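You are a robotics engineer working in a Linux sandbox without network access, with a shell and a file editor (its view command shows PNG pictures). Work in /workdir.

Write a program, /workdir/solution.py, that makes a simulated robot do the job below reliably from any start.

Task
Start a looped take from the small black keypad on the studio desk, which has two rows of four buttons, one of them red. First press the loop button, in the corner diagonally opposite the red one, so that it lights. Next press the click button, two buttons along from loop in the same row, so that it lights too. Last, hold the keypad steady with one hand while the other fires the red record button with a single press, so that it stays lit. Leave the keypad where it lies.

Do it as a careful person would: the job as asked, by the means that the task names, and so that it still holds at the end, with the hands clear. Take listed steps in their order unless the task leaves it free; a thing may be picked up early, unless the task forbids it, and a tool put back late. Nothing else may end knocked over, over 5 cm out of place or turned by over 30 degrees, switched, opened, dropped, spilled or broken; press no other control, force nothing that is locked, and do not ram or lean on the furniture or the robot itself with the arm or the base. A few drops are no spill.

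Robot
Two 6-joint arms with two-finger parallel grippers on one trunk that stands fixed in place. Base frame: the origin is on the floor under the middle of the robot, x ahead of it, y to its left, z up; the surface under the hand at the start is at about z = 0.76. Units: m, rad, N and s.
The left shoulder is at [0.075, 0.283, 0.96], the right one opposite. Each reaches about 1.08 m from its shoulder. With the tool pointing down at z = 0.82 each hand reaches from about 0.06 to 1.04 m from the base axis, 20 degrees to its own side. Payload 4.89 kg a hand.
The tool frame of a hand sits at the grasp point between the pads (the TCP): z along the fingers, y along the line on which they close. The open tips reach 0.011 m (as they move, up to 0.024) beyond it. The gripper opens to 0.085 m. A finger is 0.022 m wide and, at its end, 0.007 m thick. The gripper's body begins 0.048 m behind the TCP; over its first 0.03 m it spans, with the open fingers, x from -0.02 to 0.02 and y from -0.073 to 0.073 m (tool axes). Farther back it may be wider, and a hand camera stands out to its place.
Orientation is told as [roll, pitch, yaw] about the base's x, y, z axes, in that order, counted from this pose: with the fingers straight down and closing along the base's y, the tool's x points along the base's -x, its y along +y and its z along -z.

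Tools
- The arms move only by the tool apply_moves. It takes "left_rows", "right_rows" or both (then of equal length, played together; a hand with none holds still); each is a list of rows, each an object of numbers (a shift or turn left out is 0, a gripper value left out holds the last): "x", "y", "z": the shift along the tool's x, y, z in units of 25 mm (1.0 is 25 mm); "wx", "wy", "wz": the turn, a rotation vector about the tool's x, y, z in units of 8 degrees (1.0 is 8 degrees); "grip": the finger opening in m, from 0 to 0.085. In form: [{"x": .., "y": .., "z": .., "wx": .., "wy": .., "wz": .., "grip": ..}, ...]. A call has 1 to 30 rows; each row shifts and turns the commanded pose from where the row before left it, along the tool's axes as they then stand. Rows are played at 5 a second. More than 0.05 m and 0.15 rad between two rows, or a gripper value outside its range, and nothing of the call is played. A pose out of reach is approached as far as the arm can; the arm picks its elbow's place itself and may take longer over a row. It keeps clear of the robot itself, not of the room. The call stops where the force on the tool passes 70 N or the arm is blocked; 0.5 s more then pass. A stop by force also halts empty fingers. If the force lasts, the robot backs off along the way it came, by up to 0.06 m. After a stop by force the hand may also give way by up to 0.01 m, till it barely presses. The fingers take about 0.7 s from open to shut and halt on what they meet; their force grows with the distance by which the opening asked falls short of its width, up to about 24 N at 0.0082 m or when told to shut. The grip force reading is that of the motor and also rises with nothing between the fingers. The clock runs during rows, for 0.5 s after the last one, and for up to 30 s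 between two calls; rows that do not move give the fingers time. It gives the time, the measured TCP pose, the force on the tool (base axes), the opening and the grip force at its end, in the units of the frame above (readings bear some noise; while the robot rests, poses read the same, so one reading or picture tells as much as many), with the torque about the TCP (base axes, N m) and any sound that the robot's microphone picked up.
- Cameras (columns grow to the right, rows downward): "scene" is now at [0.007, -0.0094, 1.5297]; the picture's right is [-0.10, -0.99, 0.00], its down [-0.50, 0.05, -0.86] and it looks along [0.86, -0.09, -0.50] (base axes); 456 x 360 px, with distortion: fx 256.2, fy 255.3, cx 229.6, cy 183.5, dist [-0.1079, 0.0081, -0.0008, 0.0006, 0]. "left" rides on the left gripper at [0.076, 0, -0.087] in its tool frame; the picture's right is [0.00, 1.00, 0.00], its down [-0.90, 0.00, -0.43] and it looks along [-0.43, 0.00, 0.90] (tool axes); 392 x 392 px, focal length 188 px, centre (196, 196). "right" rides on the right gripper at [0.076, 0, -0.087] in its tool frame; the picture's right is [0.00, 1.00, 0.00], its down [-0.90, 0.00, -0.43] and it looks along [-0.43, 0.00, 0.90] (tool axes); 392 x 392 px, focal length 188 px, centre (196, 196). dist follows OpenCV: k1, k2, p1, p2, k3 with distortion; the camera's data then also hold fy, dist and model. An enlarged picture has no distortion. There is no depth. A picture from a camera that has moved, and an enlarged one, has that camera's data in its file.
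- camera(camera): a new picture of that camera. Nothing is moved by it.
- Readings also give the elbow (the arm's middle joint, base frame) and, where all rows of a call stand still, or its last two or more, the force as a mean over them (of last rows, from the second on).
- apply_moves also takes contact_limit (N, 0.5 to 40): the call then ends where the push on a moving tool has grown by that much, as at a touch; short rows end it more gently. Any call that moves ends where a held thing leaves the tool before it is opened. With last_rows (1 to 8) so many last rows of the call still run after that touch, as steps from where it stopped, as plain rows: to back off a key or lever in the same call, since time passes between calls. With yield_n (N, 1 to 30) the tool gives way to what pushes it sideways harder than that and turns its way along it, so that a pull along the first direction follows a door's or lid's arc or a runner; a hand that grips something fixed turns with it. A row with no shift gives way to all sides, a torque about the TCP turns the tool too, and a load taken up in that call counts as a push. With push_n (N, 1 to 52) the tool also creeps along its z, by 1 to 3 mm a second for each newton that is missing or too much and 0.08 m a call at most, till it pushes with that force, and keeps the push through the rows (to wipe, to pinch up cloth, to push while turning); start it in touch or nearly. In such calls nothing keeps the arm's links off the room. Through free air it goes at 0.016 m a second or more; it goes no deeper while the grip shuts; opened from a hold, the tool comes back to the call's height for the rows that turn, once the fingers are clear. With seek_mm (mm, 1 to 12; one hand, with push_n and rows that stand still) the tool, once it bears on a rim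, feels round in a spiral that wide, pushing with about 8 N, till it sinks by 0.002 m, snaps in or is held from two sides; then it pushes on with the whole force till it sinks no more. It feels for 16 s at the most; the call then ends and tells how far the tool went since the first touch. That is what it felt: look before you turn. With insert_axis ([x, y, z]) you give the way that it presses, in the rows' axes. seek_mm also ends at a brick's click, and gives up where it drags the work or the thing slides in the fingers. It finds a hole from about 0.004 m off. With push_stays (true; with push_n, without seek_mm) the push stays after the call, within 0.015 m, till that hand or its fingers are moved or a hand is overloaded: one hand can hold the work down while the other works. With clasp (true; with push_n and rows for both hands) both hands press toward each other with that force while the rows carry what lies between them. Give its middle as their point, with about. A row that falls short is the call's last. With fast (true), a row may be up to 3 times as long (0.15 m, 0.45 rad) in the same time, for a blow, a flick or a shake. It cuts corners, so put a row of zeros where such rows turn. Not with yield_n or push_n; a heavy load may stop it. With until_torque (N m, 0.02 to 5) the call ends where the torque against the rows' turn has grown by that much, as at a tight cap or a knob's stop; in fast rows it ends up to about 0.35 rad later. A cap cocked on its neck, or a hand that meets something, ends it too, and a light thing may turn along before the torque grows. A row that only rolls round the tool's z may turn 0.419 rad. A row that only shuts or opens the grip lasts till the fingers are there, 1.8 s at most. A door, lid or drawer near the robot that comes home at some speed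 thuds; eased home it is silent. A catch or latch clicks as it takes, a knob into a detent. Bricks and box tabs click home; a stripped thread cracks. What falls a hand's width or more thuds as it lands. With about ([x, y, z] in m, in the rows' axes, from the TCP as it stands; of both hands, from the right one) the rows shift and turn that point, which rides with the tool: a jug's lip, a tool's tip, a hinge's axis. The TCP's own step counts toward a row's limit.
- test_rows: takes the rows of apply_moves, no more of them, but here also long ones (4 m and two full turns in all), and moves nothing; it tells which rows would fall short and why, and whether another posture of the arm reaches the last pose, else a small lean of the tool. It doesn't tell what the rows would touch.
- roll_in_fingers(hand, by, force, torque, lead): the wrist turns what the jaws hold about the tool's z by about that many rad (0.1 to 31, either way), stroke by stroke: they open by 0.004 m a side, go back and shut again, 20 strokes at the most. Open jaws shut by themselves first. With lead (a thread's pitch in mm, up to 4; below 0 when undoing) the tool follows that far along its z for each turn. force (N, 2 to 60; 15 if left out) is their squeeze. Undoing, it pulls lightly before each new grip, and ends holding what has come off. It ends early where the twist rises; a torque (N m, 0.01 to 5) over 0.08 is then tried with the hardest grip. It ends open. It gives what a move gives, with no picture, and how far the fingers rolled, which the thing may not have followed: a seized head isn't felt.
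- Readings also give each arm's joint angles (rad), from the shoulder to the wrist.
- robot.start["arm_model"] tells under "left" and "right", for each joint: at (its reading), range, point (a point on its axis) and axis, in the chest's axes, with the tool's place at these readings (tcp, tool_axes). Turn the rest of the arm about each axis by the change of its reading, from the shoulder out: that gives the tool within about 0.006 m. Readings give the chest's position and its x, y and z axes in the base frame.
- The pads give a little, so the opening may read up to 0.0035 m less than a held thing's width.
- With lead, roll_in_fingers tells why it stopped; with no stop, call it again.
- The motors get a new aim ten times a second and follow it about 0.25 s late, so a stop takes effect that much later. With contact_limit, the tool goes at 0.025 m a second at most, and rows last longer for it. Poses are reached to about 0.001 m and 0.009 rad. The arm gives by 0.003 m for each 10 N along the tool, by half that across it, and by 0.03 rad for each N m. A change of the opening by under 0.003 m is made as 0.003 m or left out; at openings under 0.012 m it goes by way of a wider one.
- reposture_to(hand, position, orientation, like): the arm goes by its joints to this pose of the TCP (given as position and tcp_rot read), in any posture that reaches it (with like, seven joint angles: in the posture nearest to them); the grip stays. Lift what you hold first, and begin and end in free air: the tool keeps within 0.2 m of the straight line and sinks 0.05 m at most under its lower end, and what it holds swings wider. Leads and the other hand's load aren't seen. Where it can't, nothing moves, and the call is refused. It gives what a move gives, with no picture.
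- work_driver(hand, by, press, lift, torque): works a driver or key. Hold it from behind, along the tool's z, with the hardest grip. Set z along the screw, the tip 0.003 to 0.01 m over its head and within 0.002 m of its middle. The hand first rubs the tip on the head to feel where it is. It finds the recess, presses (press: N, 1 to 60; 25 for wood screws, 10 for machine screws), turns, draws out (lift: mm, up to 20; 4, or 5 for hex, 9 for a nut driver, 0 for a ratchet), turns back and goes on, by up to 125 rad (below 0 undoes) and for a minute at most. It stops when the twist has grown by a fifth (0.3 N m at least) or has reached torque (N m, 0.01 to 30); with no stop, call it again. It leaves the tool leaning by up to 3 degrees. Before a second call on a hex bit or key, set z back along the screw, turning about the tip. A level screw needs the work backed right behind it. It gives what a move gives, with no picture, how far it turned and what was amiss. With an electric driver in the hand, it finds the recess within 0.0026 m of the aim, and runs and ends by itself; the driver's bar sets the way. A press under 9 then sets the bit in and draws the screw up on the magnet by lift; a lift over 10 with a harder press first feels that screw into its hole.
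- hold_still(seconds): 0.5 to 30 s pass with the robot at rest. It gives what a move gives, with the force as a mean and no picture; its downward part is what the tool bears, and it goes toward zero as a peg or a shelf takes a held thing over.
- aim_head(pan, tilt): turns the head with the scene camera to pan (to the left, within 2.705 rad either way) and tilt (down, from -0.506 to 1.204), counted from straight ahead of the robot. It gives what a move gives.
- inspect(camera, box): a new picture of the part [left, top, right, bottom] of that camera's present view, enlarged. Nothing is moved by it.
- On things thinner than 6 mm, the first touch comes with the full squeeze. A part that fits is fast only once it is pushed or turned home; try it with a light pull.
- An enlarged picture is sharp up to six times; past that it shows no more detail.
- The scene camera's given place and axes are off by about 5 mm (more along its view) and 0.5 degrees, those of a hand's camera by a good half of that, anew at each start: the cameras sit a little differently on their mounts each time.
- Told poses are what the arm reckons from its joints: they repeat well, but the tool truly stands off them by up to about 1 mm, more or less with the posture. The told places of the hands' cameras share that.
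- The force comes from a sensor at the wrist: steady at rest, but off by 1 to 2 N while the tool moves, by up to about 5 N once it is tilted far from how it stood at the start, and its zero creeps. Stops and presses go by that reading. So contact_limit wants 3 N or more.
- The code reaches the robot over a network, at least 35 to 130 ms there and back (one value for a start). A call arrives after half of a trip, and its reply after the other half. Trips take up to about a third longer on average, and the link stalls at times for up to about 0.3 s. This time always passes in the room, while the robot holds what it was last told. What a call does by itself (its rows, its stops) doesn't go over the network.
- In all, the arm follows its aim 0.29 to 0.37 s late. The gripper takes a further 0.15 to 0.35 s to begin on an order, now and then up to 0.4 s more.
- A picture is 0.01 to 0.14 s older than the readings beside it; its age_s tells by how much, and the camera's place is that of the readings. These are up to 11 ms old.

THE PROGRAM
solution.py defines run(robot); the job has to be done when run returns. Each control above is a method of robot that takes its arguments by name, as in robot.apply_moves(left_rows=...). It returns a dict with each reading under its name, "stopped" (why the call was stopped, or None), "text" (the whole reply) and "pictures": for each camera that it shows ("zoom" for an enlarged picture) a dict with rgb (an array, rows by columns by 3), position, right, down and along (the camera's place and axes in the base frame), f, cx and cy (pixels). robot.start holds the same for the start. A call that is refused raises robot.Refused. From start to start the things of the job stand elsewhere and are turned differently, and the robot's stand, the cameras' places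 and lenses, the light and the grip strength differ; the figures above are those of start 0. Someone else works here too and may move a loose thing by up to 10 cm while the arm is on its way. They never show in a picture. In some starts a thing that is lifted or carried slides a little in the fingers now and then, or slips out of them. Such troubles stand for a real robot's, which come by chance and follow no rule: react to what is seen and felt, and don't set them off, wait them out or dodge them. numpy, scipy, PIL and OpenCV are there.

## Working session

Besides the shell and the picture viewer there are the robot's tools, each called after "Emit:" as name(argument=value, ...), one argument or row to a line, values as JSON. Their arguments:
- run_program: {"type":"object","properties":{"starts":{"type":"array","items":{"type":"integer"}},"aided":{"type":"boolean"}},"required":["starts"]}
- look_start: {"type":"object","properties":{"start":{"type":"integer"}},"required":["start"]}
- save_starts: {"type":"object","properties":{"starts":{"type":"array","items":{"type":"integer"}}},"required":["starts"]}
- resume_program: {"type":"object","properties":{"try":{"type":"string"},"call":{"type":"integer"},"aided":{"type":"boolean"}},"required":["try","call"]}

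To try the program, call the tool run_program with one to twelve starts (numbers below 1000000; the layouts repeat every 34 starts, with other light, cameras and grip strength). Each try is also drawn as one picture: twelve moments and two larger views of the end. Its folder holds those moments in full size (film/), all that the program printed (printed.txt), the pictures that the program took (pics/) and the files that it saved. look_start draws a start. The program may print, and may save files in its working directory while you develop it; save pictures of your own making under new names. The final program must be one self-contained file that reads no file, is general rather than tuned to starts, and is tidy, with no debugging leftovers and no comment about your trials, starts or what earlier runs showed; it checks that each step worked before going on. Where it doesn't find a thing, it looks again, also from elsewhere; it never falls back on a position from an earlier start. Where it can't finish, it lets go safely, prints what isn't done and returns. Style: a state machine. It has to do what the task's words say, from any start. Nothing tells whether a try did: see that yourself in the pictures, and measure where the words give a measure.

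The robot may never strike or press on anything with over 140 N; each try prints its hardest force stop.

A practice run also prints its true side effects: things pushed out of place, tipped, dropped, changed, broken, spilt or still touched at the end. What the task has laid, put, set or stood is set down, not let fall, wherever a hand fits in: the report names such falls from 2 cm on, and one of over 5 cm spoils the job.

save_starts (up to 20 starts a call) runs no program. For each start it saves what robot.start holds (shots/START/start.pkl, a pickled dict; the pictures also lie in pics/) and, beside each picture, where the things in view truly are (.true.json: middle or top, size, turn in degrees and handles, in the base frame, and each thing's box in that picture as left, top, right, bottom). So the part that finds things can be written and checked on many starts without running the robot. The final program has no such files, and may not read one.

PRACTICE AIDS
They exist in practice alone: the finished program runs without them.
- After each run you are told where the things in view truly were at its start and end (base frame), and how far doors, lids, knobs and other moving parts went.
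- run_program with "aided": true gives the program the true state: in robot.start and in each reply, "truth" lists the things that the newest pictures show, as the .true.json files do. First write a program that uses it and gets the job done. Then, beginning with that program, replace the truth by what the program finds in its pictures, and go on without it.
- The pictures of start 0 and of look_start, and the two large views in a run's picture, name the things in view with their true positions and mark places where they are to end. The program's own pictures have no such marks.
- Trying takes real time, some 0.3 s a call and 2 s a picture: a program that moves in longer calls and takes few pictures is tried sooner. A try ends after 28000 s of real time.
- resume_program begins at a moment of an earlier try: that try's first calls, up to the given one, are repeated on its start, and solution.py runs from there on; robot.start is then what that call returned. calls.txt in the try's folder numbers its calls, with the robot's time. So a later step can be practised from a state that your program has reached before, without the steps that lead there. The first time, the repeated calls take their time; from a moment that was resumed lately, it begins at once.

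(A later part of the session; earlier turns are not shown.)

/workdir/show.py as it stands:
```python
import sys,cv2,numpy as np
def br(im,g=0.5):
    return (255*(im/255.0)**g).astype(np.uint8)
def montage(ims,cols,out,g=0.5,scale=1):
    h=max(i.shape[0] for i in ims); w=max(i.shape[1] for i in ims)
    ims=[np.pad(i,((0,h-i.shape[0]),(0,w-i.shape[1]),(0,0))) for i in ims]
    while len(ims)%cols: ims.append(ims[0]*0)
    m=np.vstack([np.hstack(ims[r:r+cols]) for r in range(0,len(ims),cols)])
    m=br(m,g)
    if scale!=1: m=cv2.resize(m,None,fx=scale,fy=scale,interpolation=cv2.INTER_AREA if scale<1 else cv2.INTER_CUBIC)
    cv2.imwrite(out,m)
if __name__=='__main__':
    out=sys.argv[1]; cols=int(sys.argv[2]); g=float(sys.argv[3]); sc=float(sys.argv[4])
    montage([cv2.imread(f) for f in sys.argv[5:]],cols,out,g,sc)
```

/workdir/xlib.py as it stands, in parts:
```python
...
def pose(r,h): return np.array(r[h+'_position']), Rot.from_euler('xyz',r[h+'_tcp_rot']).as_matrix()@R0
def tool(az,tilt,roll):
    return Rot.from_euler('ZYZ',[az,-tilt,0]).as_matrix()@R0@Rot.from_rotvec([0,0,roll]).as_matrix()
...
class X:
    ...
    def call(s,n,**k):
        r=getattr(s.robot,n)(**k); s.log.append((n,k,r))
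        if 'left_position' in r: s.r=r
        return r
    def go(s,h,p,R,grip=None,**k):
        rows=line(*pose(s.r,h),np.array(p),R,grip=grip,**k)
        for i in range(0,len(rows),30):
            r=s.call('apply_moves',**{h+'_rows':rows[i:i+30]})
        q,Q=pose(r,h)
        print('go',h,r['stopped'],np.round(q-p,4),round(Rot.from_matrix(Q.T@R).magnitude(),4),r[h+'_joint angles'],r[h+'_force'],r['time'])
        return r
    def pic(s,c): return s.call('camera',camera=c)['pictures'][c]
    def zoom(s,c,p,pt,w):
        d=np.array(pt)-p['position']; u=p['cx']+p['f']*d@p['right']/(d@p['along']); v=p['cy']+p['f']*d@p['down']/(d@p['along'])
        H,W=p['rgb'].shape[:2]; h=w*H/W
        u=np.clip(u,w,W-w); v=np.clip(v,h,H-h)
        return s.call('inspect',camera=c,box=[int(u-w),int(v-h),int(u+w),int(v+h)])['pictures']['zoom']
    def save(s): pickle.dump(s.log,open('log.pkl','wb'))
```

View /tmp/a.png

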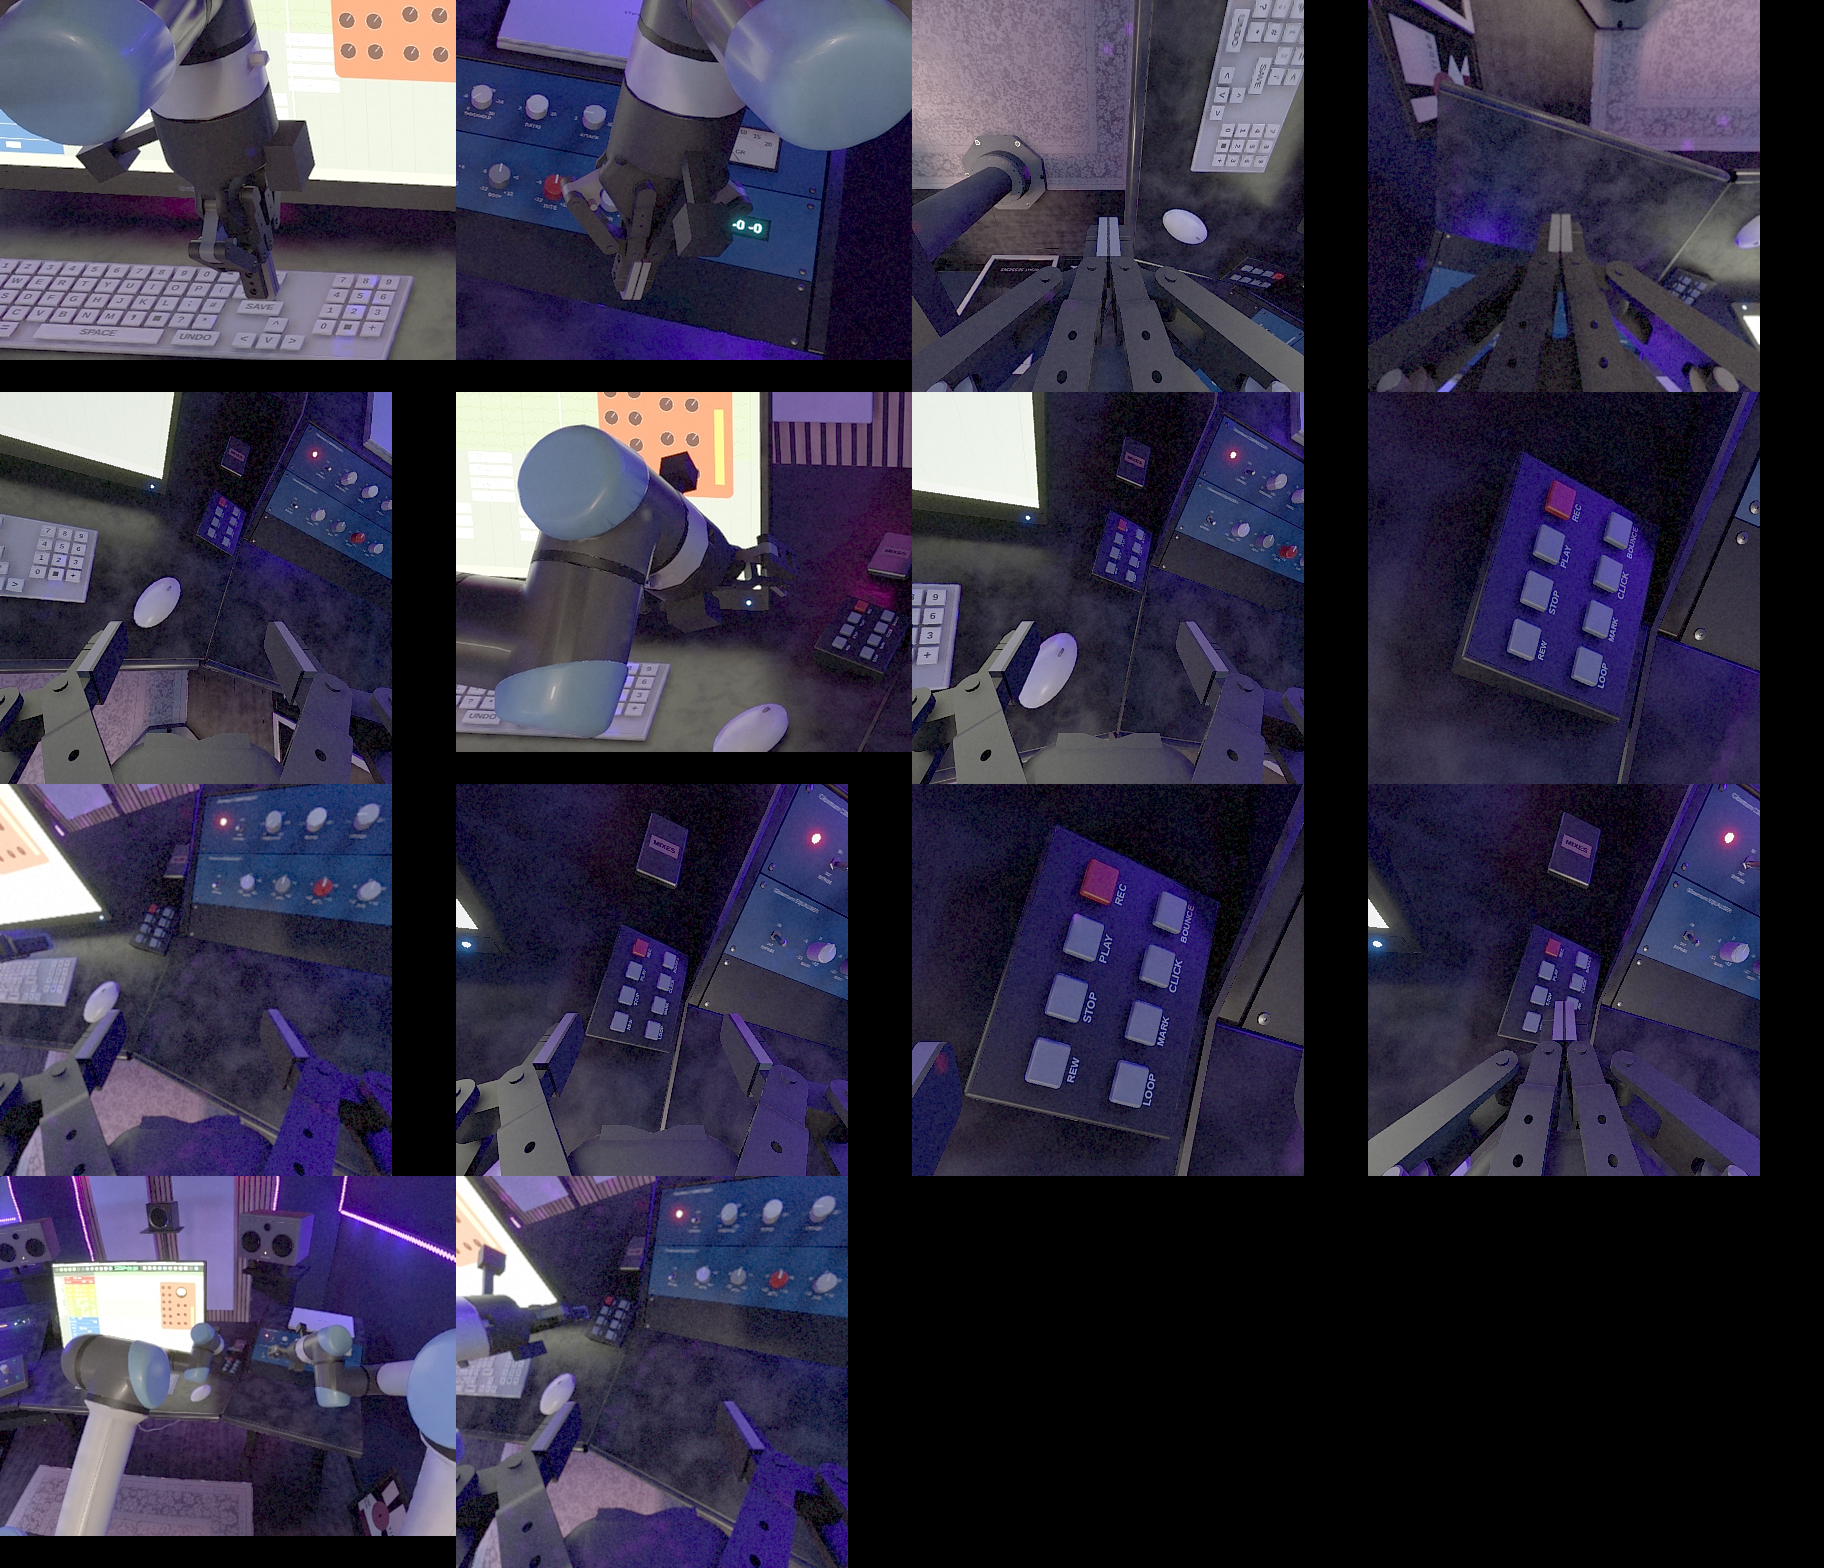

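```bash
cd /workdir; P=runs/004_start0/pics; python3 show.py /tmp/a.png 2 0.45 2 $P/006_zoom.png $P/007_zoom.png $P/012_zoom.png $P/026_right.png; python3 show.py /tmp/b.png 2 0.5 2.2 $P/022_zoom.png $P/024_left.png $P/021_left.png $P/015_left.png; cat $P/022_zoom.json; for i in 1 2 3 5 8; do cat shots/$i/pics/000_left.json; echo; cat shots/$i/pics/000_scene.json; echo; done
```

```text
{"position": [0.8982, 0.0874, 0.974], "right": [-0.0488, -0.9591, 0.2787], "down": [-0.9815, -0.0057, -0.1916], "along": [0.1854, -0.2828, -0.9411], "f": 461.8, "cx": 215.6, "cy": 176.4, "age_s": 0.027}{"position": [0.5793, 0.3202, 1.1212], "right": [0.0005, 1.0, -0.0012], "down": [0.9024, 0.0001, 0.4311], "along": [0.4311, -0.0014, -0.9024], "f": 188.5, "cx": 196.0, "cy": 196.0, "age_s": 0.08}
{"position": [0.0049, -0.0237, 1.5318], "right": [-0.2527, -0.9675, 0.0], "down": [-0.4664, 0.1218, -0.8761], "along": [0.8477, -0.2214, -0.4821], "f": 279.0, "cx": 229.6, "cy": 183.5, "fy": 278.0, "dist": [-0.1079, 0.0081, -0.0008, 0.0006, 0], "model": "radial", "age_s": 0.089}
{"position": [0.527, 0.2944, 1.0822], "right": [0.0001, 1.0, -0.001], "down": [0.9016, 0.0003, 0.4326], "along": [0.4326, -0.001, -0.9016], "f": 188.5, "cx": 196.0, "cy": 196.0, "age_s": 0.128}
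{"position": [-0.0105, -0.0192, 1.4975], "right": [-0.2466, -0.9691, 0.0], "down": [-0.757, 0.1926, -0.6244], "along": [0.6052, -0.154, -0.7811], "f": 256.2, "cx": 229.6, "cy": 183.5, "fy": 255.3, "dist": [-0.1079, 0.0081, -0.0008, 0.0006, 0], "model": "radial", "age_s": 0.126}
{"position": [0.5192, 0.353, 1.0938], "right": [0.0009, 1.0, -0.0015], "down": [0.9028, -0.0001, 0.4302], "along": [0.4302, -0.0017, -0.9028], "f": 188.5, "cx": 196.0, "cy": 196.0, "age_s": 0.032}
{"position": [0.0033, 0.0147, 1.5208], "right": [0.1622, -0.9868, 0.0], "down": [-0.5753, -0.0946, -0.8125], "along": [0.8017, 0.1318, -0.583], "f": 275.4, "cx": 229.6, "cy": 183.5, "fy": 274.4, "dist": [-0.1079, 0.0081, -0.0008, 0.0006, 0], "model": "radial", "age_s": 0.026}
{"position": [0.4671, 0.2743, 1.1224], "right": [-0.0001, 1.0, -0.0007], "down": [0.9029, 0.0004, 0.4299], "along": [0.4299, -0.0006, -0.9029], "f": 188.5, "cx": 196.0, "cy": 196.0, "age_s": 0.036}
{"position": [-0.0097, 0.033, 1.5053], "right": [0.396, -0.9183, 0.0], "down": [-0.6588, -0.2841, -0.6966], "along": [0.6397, 0.2759, -0.7174], "f": 252.3, "cx": 229.6, "cy": 183.5, "fy": 251.4, "dist": [-0.1079, 0.0081, -0.0008, 0.0006, 0], "model": "radial", "age_s": 0.036}
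{"position": [0.5136, 0.2982, 1.1256], "right": [0.001, 1.0, -0.0019], "down": [0.9019, -0.0001, 0.432], "along": [0.432, -0.0021, -0.9019], "f": 188.5, "cx": 196.0, "cy": 196.0, "age_s": 0.03}
{"position": [-0.0061, 0.0093, 1.5012], "right": [0.1153, -0.9933, 0.0], "down": [-0.7465, -0.0867, -0.6597], "along": [0.6553, 0.0761, -0.7516], "f": 255.9, "cx": 229.6, "cy": 183.5, "fy": 255.0, "dist": [-0.1079, 0.0081, -0.0008, 0.0006, 0], "model": "radial", "age_s": 0.02}
```

View /tmp/a.png

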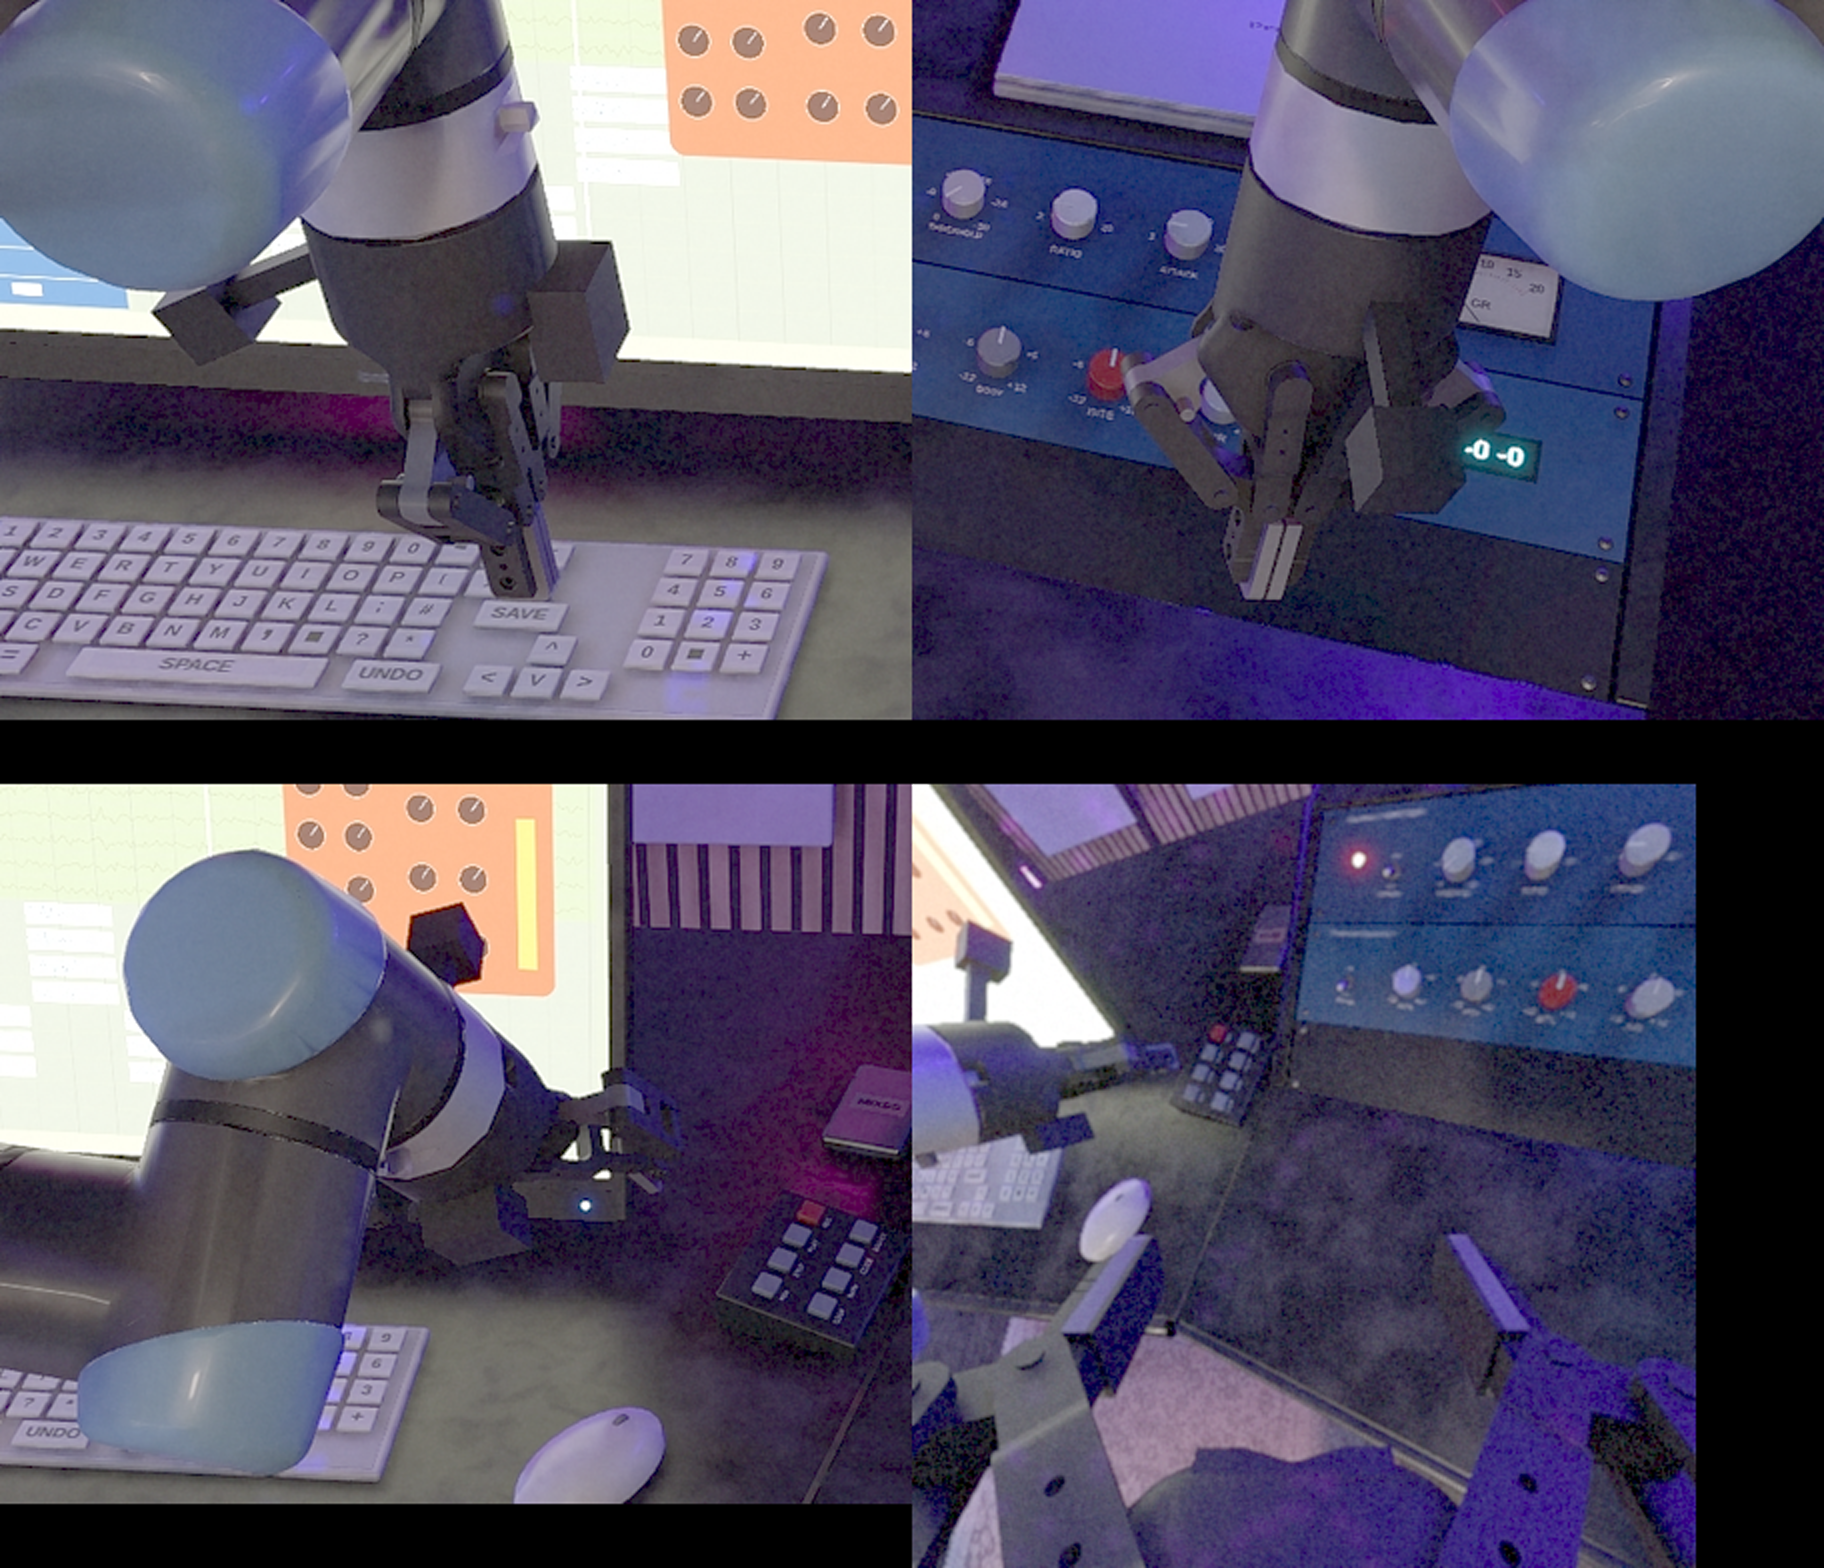

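View /tmp/b.png

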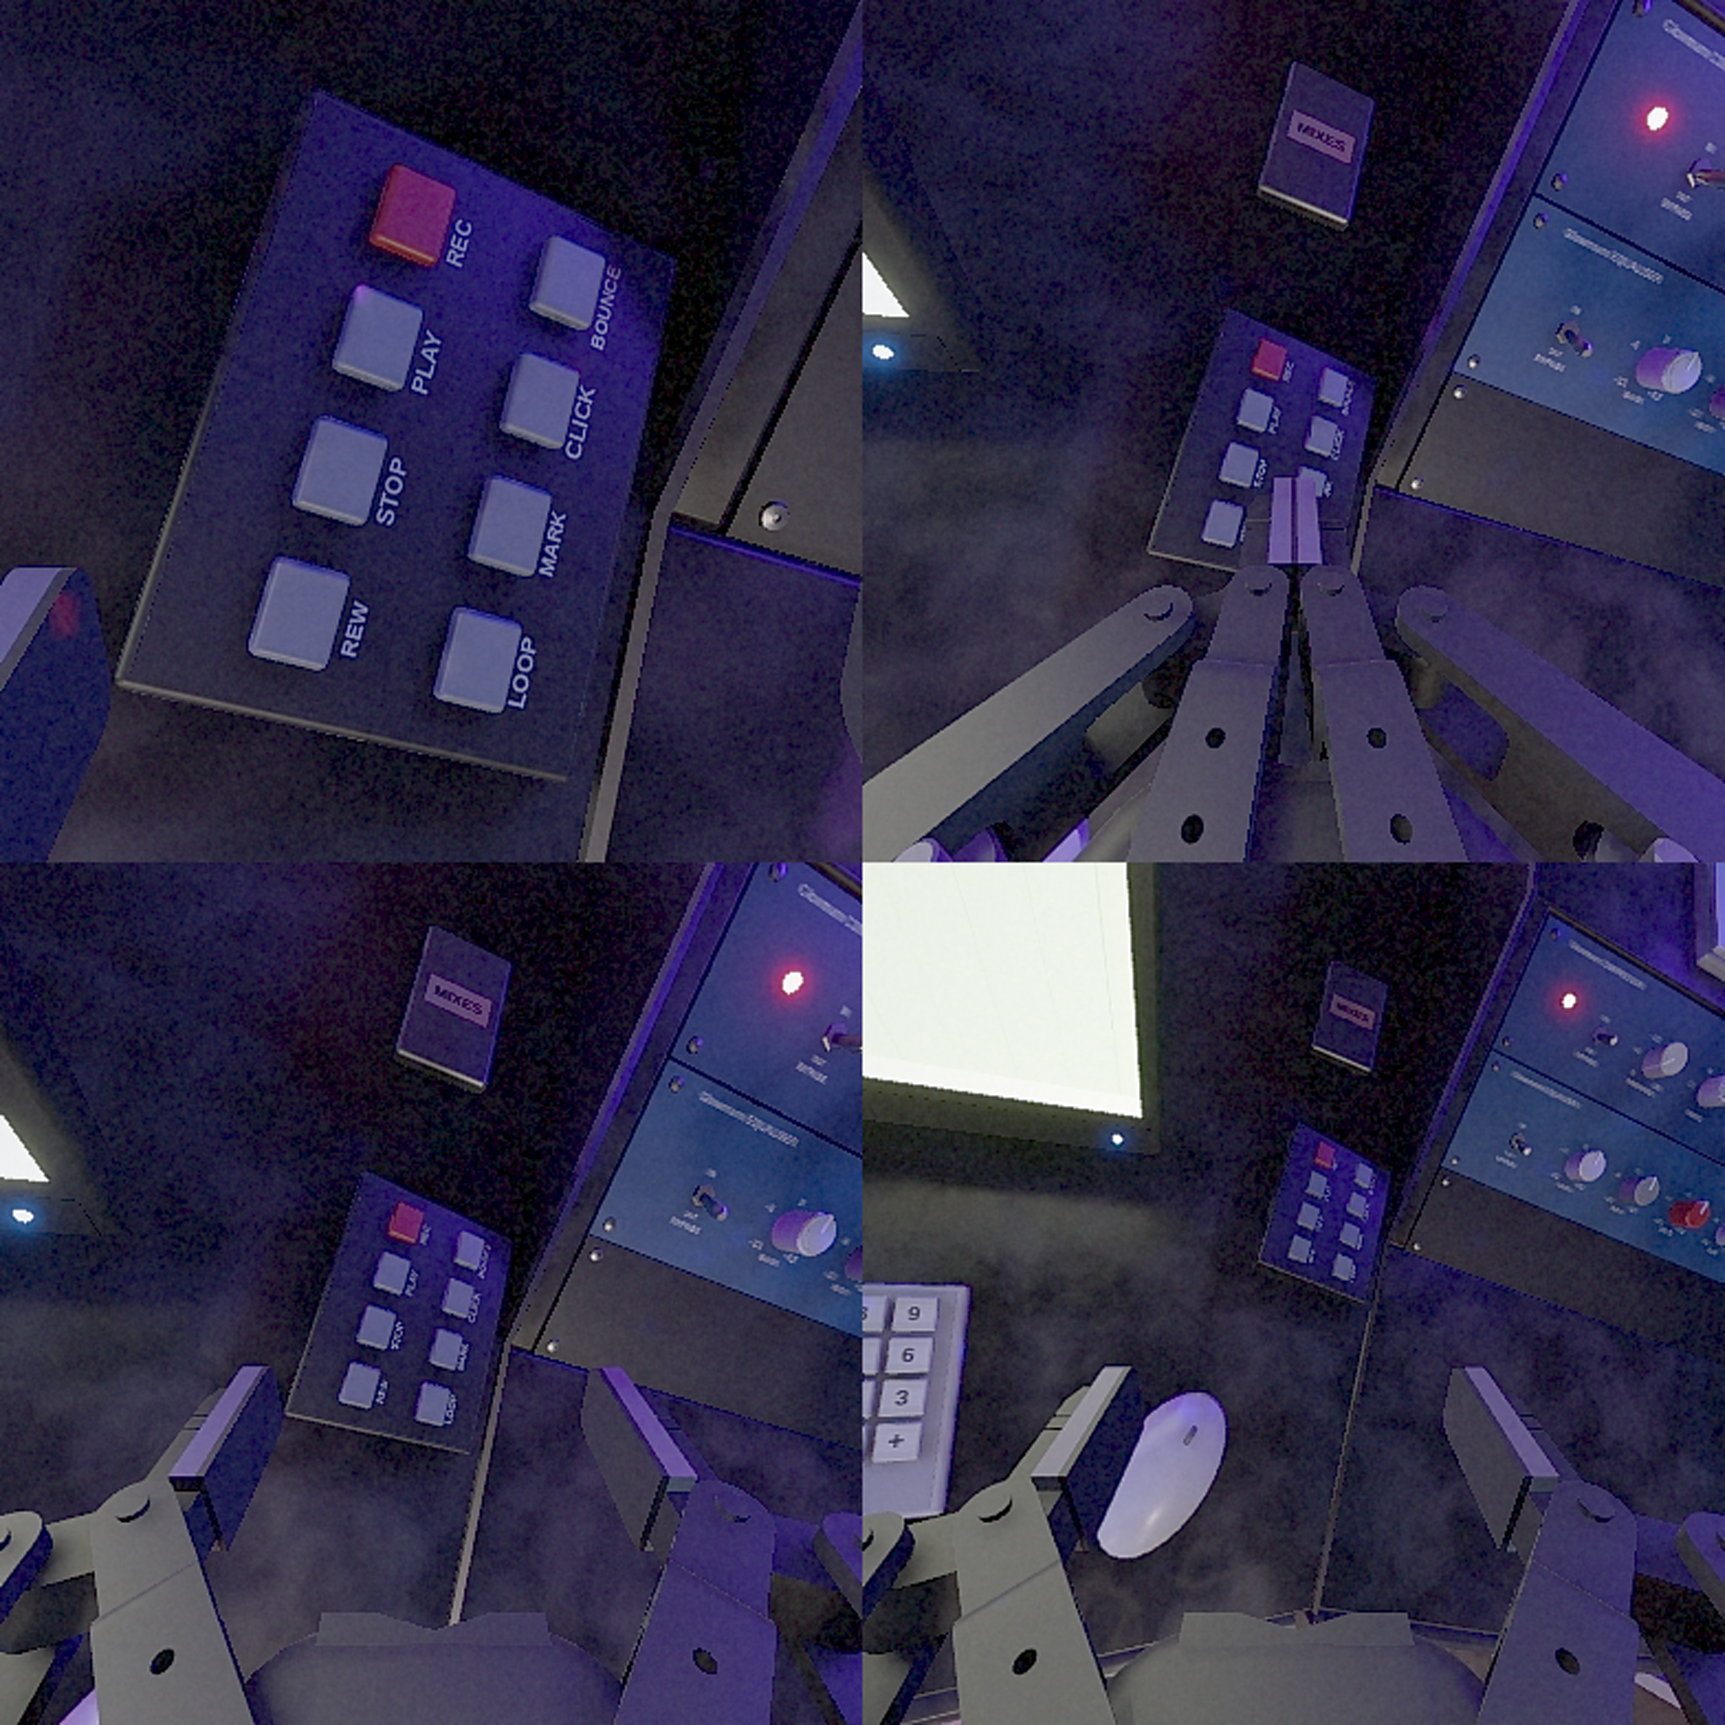

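```bash
cd /workdir; cat > geo.py <<'E'
import json,numpy as np,cv2
def cam(f):
    c=json.load(open(f+'.json'))
    for k in('position','right','down','along'): c[k]=np.array(c[k])
    c['rgb']=cv2.imread(f+'.png')[...,::-1]
    return c
def ray(c,u,v):
    if 'dist' in c:
        x,y=cv2.undistortPoints(np.array([[[u,v]]],float),np.array([[c['f'],0,c['cx']],[0,c['fy'],c['cy']],[0,0,1]]),np.array(c['dist'],float))[0,0]
    else: x,y=(u-c['cx'])/c['f'],(v-c['cy'])/c['f']
    d=c['along']+x*c['right']+y*c['down']; return d/np.linalg.norm(d)
def tri(obs):
    A=np.zeros((3,3));b=np.zeros(3)
    for c,u,v in obs:
        d=ray(c,u,v);M=np.eye(3)-np.outer(d,d);A+=M;b+=M@c['position']
    p=np.linalg.solve(A,b)
    return np.round(p,4),[round(np.linalg.norm(np.cross(p-c['position'],ray(c,u,v))),4) for c,u,v in obs]
def onz(c,u,v,z):
    d=ray(c,u,v); return c['position']+d*(z-c['position'][2])/d[2]
def proj(c,P):
    d=np.asarray(P)-c['position']; z=d@c['along']; x=d@c['right']/z; y=d@c['down']/z
    if 'dist' in c:
        k=c['dist']; r=x*x+y*y; s=1+k[0]*r+k[1]*r*r; x,y=x*s,y*s
    return np.stack([c['cx']+c['f']*x,c['cy']+c.get('fy',c['f'])*y],-1)
E
python3 - <<'E'
from geo import *
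P='runs/004_start0/pics/'
a=cam(P+'015_left');b=cam(P+'021_left');r=cam(P+'019_right');s=cam('runs/003_start0/pics/003_zoom');s2=cam('runs/003_start0/pics/002_scene');s4=cam('runs/003_start0/pics/004_zoom')
print('screen corner',tri([(a,126.8,115.9),(b,21.8,145),(r,104,133),(s,140.8,143.1)]))
A=lambda u,v:(a,(u-862)/2.2,(v-862)/2.2); B=lambda u,v:(b,u/2.2,(v-862)/2.2); S=lambda u,v:(s,(u-593)/1.3,v/1.3)
print('led',tri([A(1118,1138),B(22,1216),S(763,200)]))
print('bezel corner',tri([A(1160,1155),B(112,1236),S(783,210)]))
print('red led',tri([A(1569,1000),B(791,982),S(1020,112),(r,223,37)]))
print('console front left',tri([A(1392,1243),B(513,1348),S(932,254)]), onz(*B(513,1348),0.76),onz(*S(932,254),0.76))
print('blue front left',tri([A(1441,1165),B(589,1238),S(958,201)]))
print('blue top left',tri([A(1549,910),S(994,79),(r,207,13)]))
print('console top left',tri([A(1530,900),S(978,70)]))
z=cam(P+'022_zoom')
n=np.array([np.sin(np.radians(10))*-0.292,-np.sin(np.radians(10))*0.956,np.cos(np.radians(10))])
yaw=np.radians(-17);R=np.array([[np.cos(yaw),-np.sin(yaw),0],[np.sin(yaw),np.cos(yaw),0],[0,0,1]])
def onp(u,v,h):
    d=ray(z,u/2.2,v/2.2);p0=np.array([0.928,0.036,0.786])+h*n
    p=z['position']+d*((p0-z['position'])@n)/(d@n); return np.round(R.T@(p-[0.928,0.036,0.76]),4)
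for u,v in [(412,212),(378,335),(341,470),(299,612),(570,282),(541,400),(511,525),(479,660)]: print(onp(u,v,0))
print('REW corners',[onp(u,v,0) for u,v in [(277,555),(352,572),(328,674),(246,656)]])
for h in(-0.004,-0.005,-0.006): print(h,[onp(u,v,h) for u,v in [(318,92),(678,262),(568,778),(118,682)]])
E
python3 show.py /tmp/a.png 2 0.5 2 runs/003_start0/pics/002_scene.png runs/004_start0/pics/025_scene.png runs/004_start0/pics/019_right.png runs/004_start0/pics/011_left.png
```

```text
screen corner (array([0.9656, 0.1739, 0.8104]), [np.float64(0.0045), np.float64(0.0032), np.float64(0.0099), np.float64(0.0044)])
led (array([0.9619, 0.1892, 0.7954]), [np.float64(0.0031), np.float64(0.0012), np.float64(0.0039)])
bezel corner (array([0.9583, 0.1644, 0.7848]), [np.float64(0.0038), np.float64(0.0005), np.float64(0.0042)])
red led (array([ 1.0671, -0.1249,  0.8686]), [np.float64(0.0012), np.float64(0.0012), np.float64(0.004), np.float64(0.0038)])
console front left (array([ 0.9082, -0.019 ,  0.7663]), [np.float64(0.0027), np.float64(0.0012), np.float64(0.0039)]) [ 0.90900016 -0.02352828  0.76      ] [ 0.91166433 -0.01630124  0.76      ]
blue front left (array([ 0.9599, -0.0464,  0.8062]), [np.float64(0.0012), np.float64(0.0002), np.float64(0.0013)])
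blue top left (array([ 1.1149, -0.0953,  0.887 ]), [np.float64(0.0021), np.float64(0.006), np.float64(0.0044)])
console top left (array([ 1.1008, -0.0674,  0.9014]), [np.float64(0.0037), np.float64(0.0037)])
[0.0379 0.0188 0.0293]
[0.0118 0.0187 0.0293]
[-0.0149  0.0186  0.0293]
[-0.0412  0.019   0.0293]
[ 0.0376 -0.018   0.0228]
[ 0.0111 -0.0176  0.0229]
[-0.0151 -0.0173  0.0229]
[-0.0415 -0.0171  0.023 ]
REW corners [array([-0.0327,  0.0255,  0.0305]), array([-0.0321,  0.0115,  0.028 ]), array([-0.0502,  0.0109,  0.0279]), array([-0.0504,  0.0258,  0.0306])]
-0.004 [array([0.0553, 0.0429, 0.0295]), array([ 0.0547, -0.0447,  0.0141]), array([-0.0593, -0.0432,  0.0143]), array([-0.0592,  0.0448,  0.0298])]
-0.005 [array([0.0558, 0.0429, 0.0285]), array([ 0.0552, -0.0451,  0.013 ]), array([-0.0594, -0.0437,  0.0132]), array([-0.0593,  0.0448,  0.0288])]
-0.006 [array([0.0564, 0.0429, 0.0275]), array([ 0.0558, -0.0456,  0.0119]), array([-0.0595, -0.0441,  0.0121]), array([-0.0594,  0.0448,  0.0278])]
```

View /tmp/a.png

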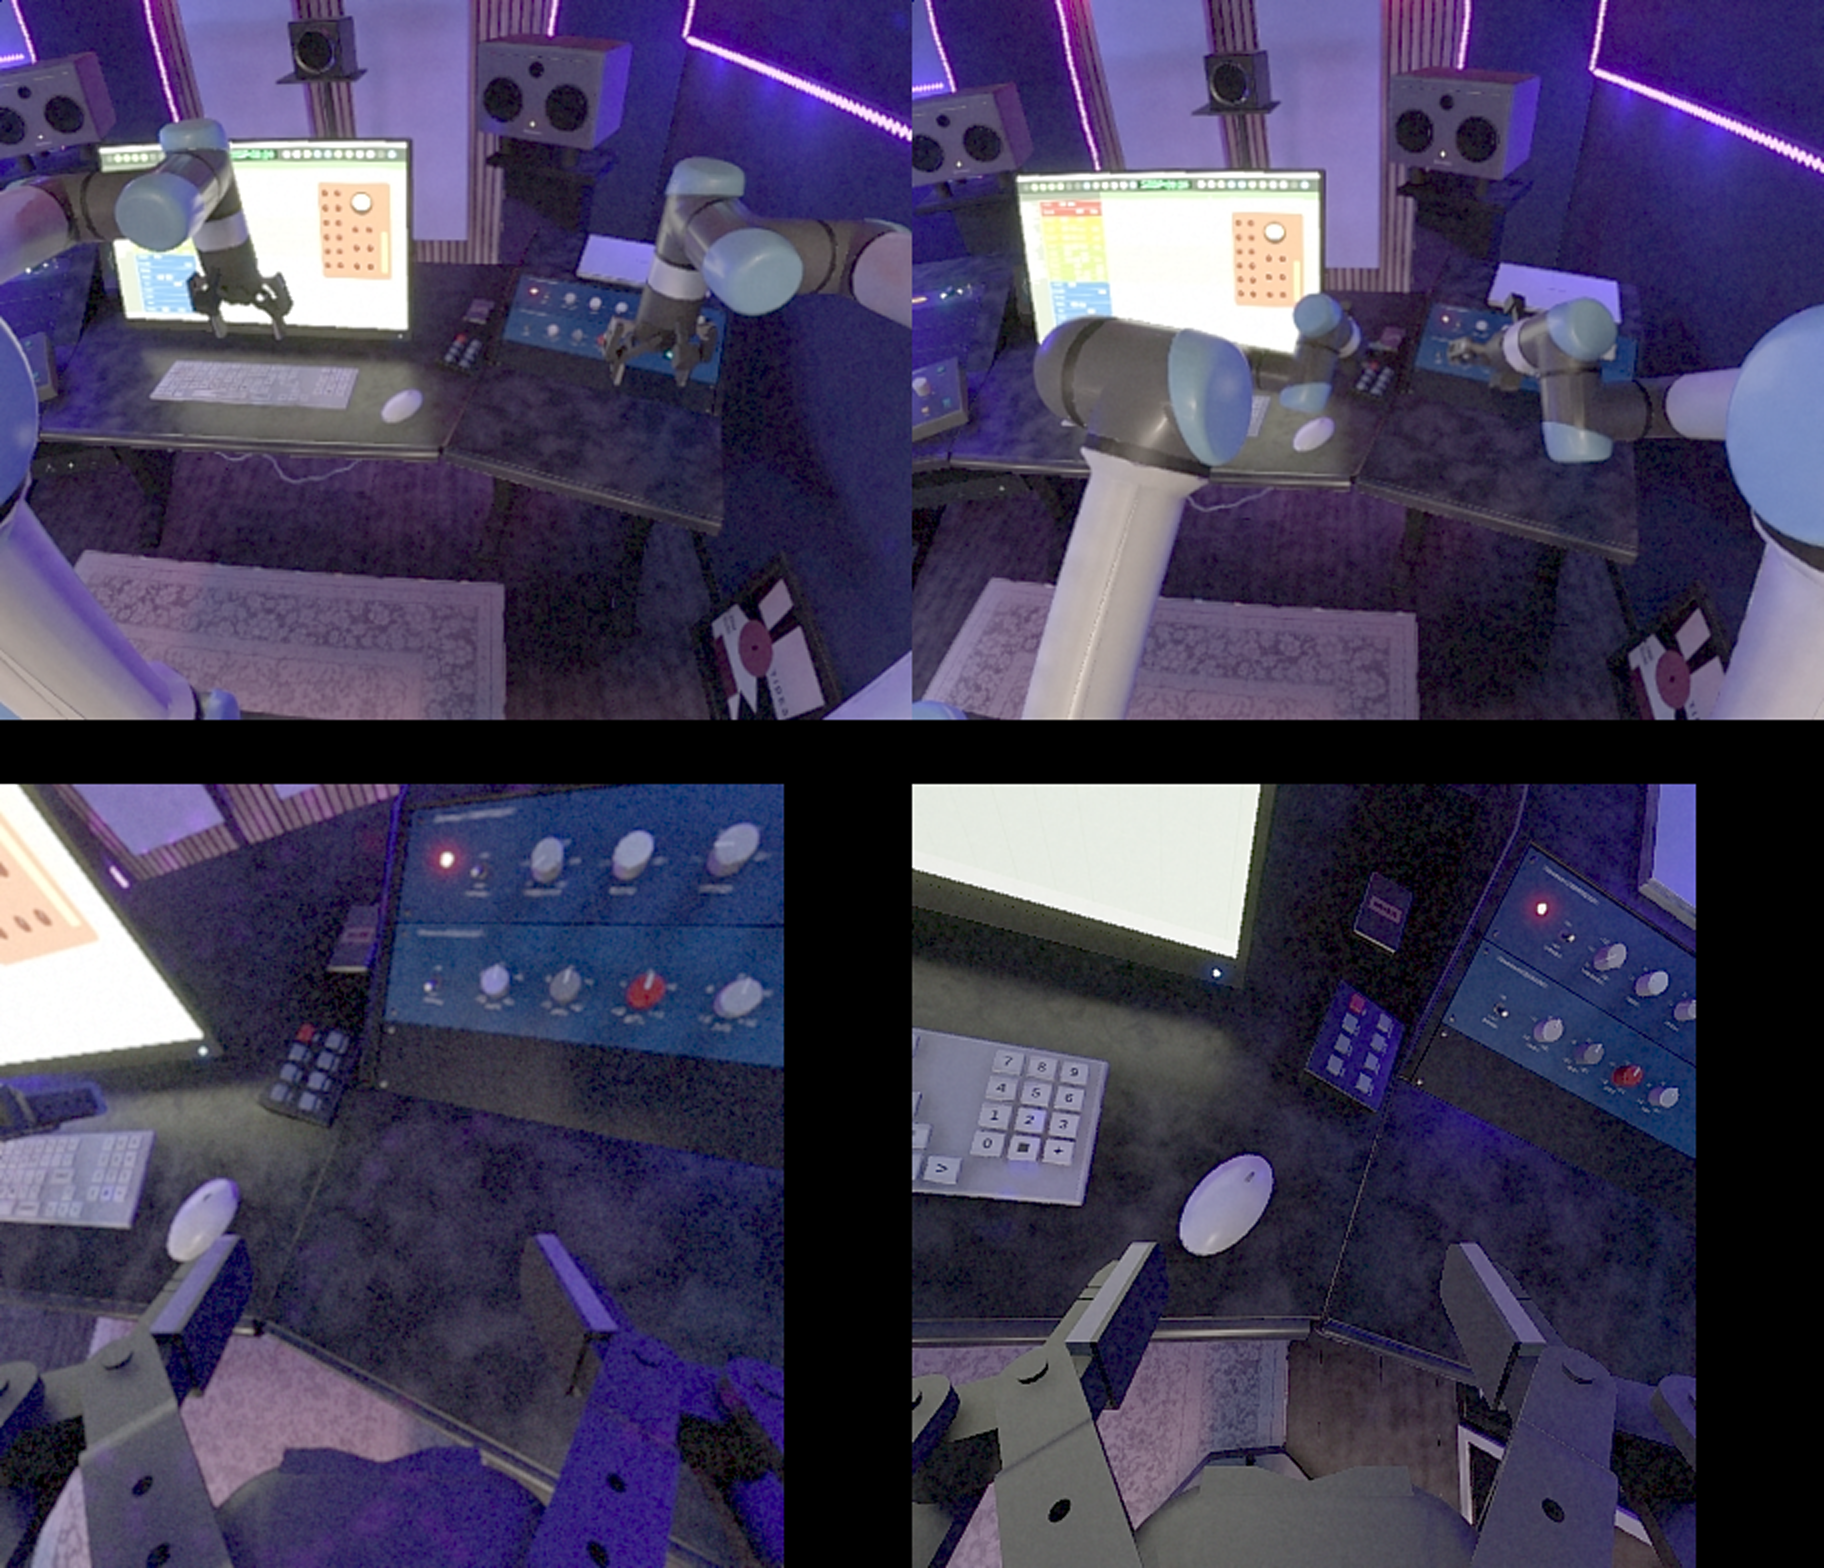

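```bash
cd /workdir; python3 - <<'E'
from geo import *
s=cam('runs/003_start0/pics/002_scene')
for nm,(u,v) in dict(br=(408/2,330/2),bl=(127/2,319/2)).items(): print(nm,onz(s,u,v,0.8104))
d=ray(s,411/2,140/2); 
for x in(0.96,0.98,1.0,1.02,1.04): print(s['position']+d*(x-s['position'][0])/d[0])
d=ray(s,101/2,141/2); 
for x in(0.96,0.98,1.0,1.02,1.04): print(s['position']+d*(x-s['position'][0])/d[0])
E
cat xlib.py > solution.py; cat >> solution.py <<'E'
def run(robot):
    x=X(robot)
    kp=[t for t in robot.start['truth'] if t['name']=='transport keypad'][0]; c=np.array(kp['centre'])
    K=Rot.from_euler('ZX',[kp['yaw'],10],degrees=True).as_matrix(); o=np.array([c[0],c[1],0.786]); n=K[:,2]
    x.call('aim_head',pan=0.05,tilt=0.65)
    p=x.pic('scene')
    x.go('left',[0.65,0.25,1.0],tool(-0.1,0.3,1.5),grip=0.0)
    R=tool(-0.24,0.6,2.9)
    cor=np.array([[a*0.011,b*0.007,0.024] for a in(-1,1) for b in(-1,1)])@R.T
    h=cor@n; w=np.exp(-(h-h.min())/0.004); tip=w@cor/w.sum(); tip+=n*(h.min()-tip@n)
    print(tip,h)
    x.go('left',[0.8,0.1,0.93],R)
    loop=o+K@[-0.039,-0.018,0]
    x.go('left',loop-tip+n*0.03,R)
    q=x.pic('left')
    x.go('left',loop-tip+n*0.004,R,n=4)
    def step(d,m=1):
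        pp,RR=pose(x.r,'left'); v=RR.T@(-n*d)/0.025
        r=x.call('apply_moves',left_rows=[dict(x=v[0],y=v[1],z=v[2])]*m+[{},{},{}])
        pp,RR=pose(r,'left')
        b=[t.get('now') for t in r['truth'] if 'loop' in t['name']]
        print('h %.4f'%((pp+tip-loop)@n),np.round(K.T@(pp+tip-loop),4),np.round(K.T@r['left_mean force'],2),r['left_ft_torque'],b,[l for l in r['text'].split('\n') if 'sound' in l or 'hear' in l],r['stopped'])
        return r
    for i in range(22):
        r=step(0.0005)
        if i%3==0: x.pic('left')
        if np.array(r['left_mean force'])@n>14: break
    for i in range(8):
        r=step(-0.001)
    x.go('left',loop-tip+n*0.05,R)
    q=x.pic('left'); x.zoom('left',q,c,90)
    x.zoom('scene',p,c,38)
    print(x.r['text'])
    x.save()
E
```

```text
br [0.96762618 0.17408    0.8104    ]
bl [0.9852354 0.9028287 0.8104   ]
[0.96       0.1415179  1.24541542]
[0.98       0.14437721 1.23981057]
[1.         0.14723651 1.23420572]
[1.02       0.15009582 1.22860086]
[1.04       0.15295512 1.22299601]
[0.96       0.76048741 1.26037731]
[0.98       0.77626344 1.25508469]
[1.         0.79203947 1.24979206]
[1.02       0.8078155  1.24449943]
[1.04       0.82359154 1.23920681]
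```

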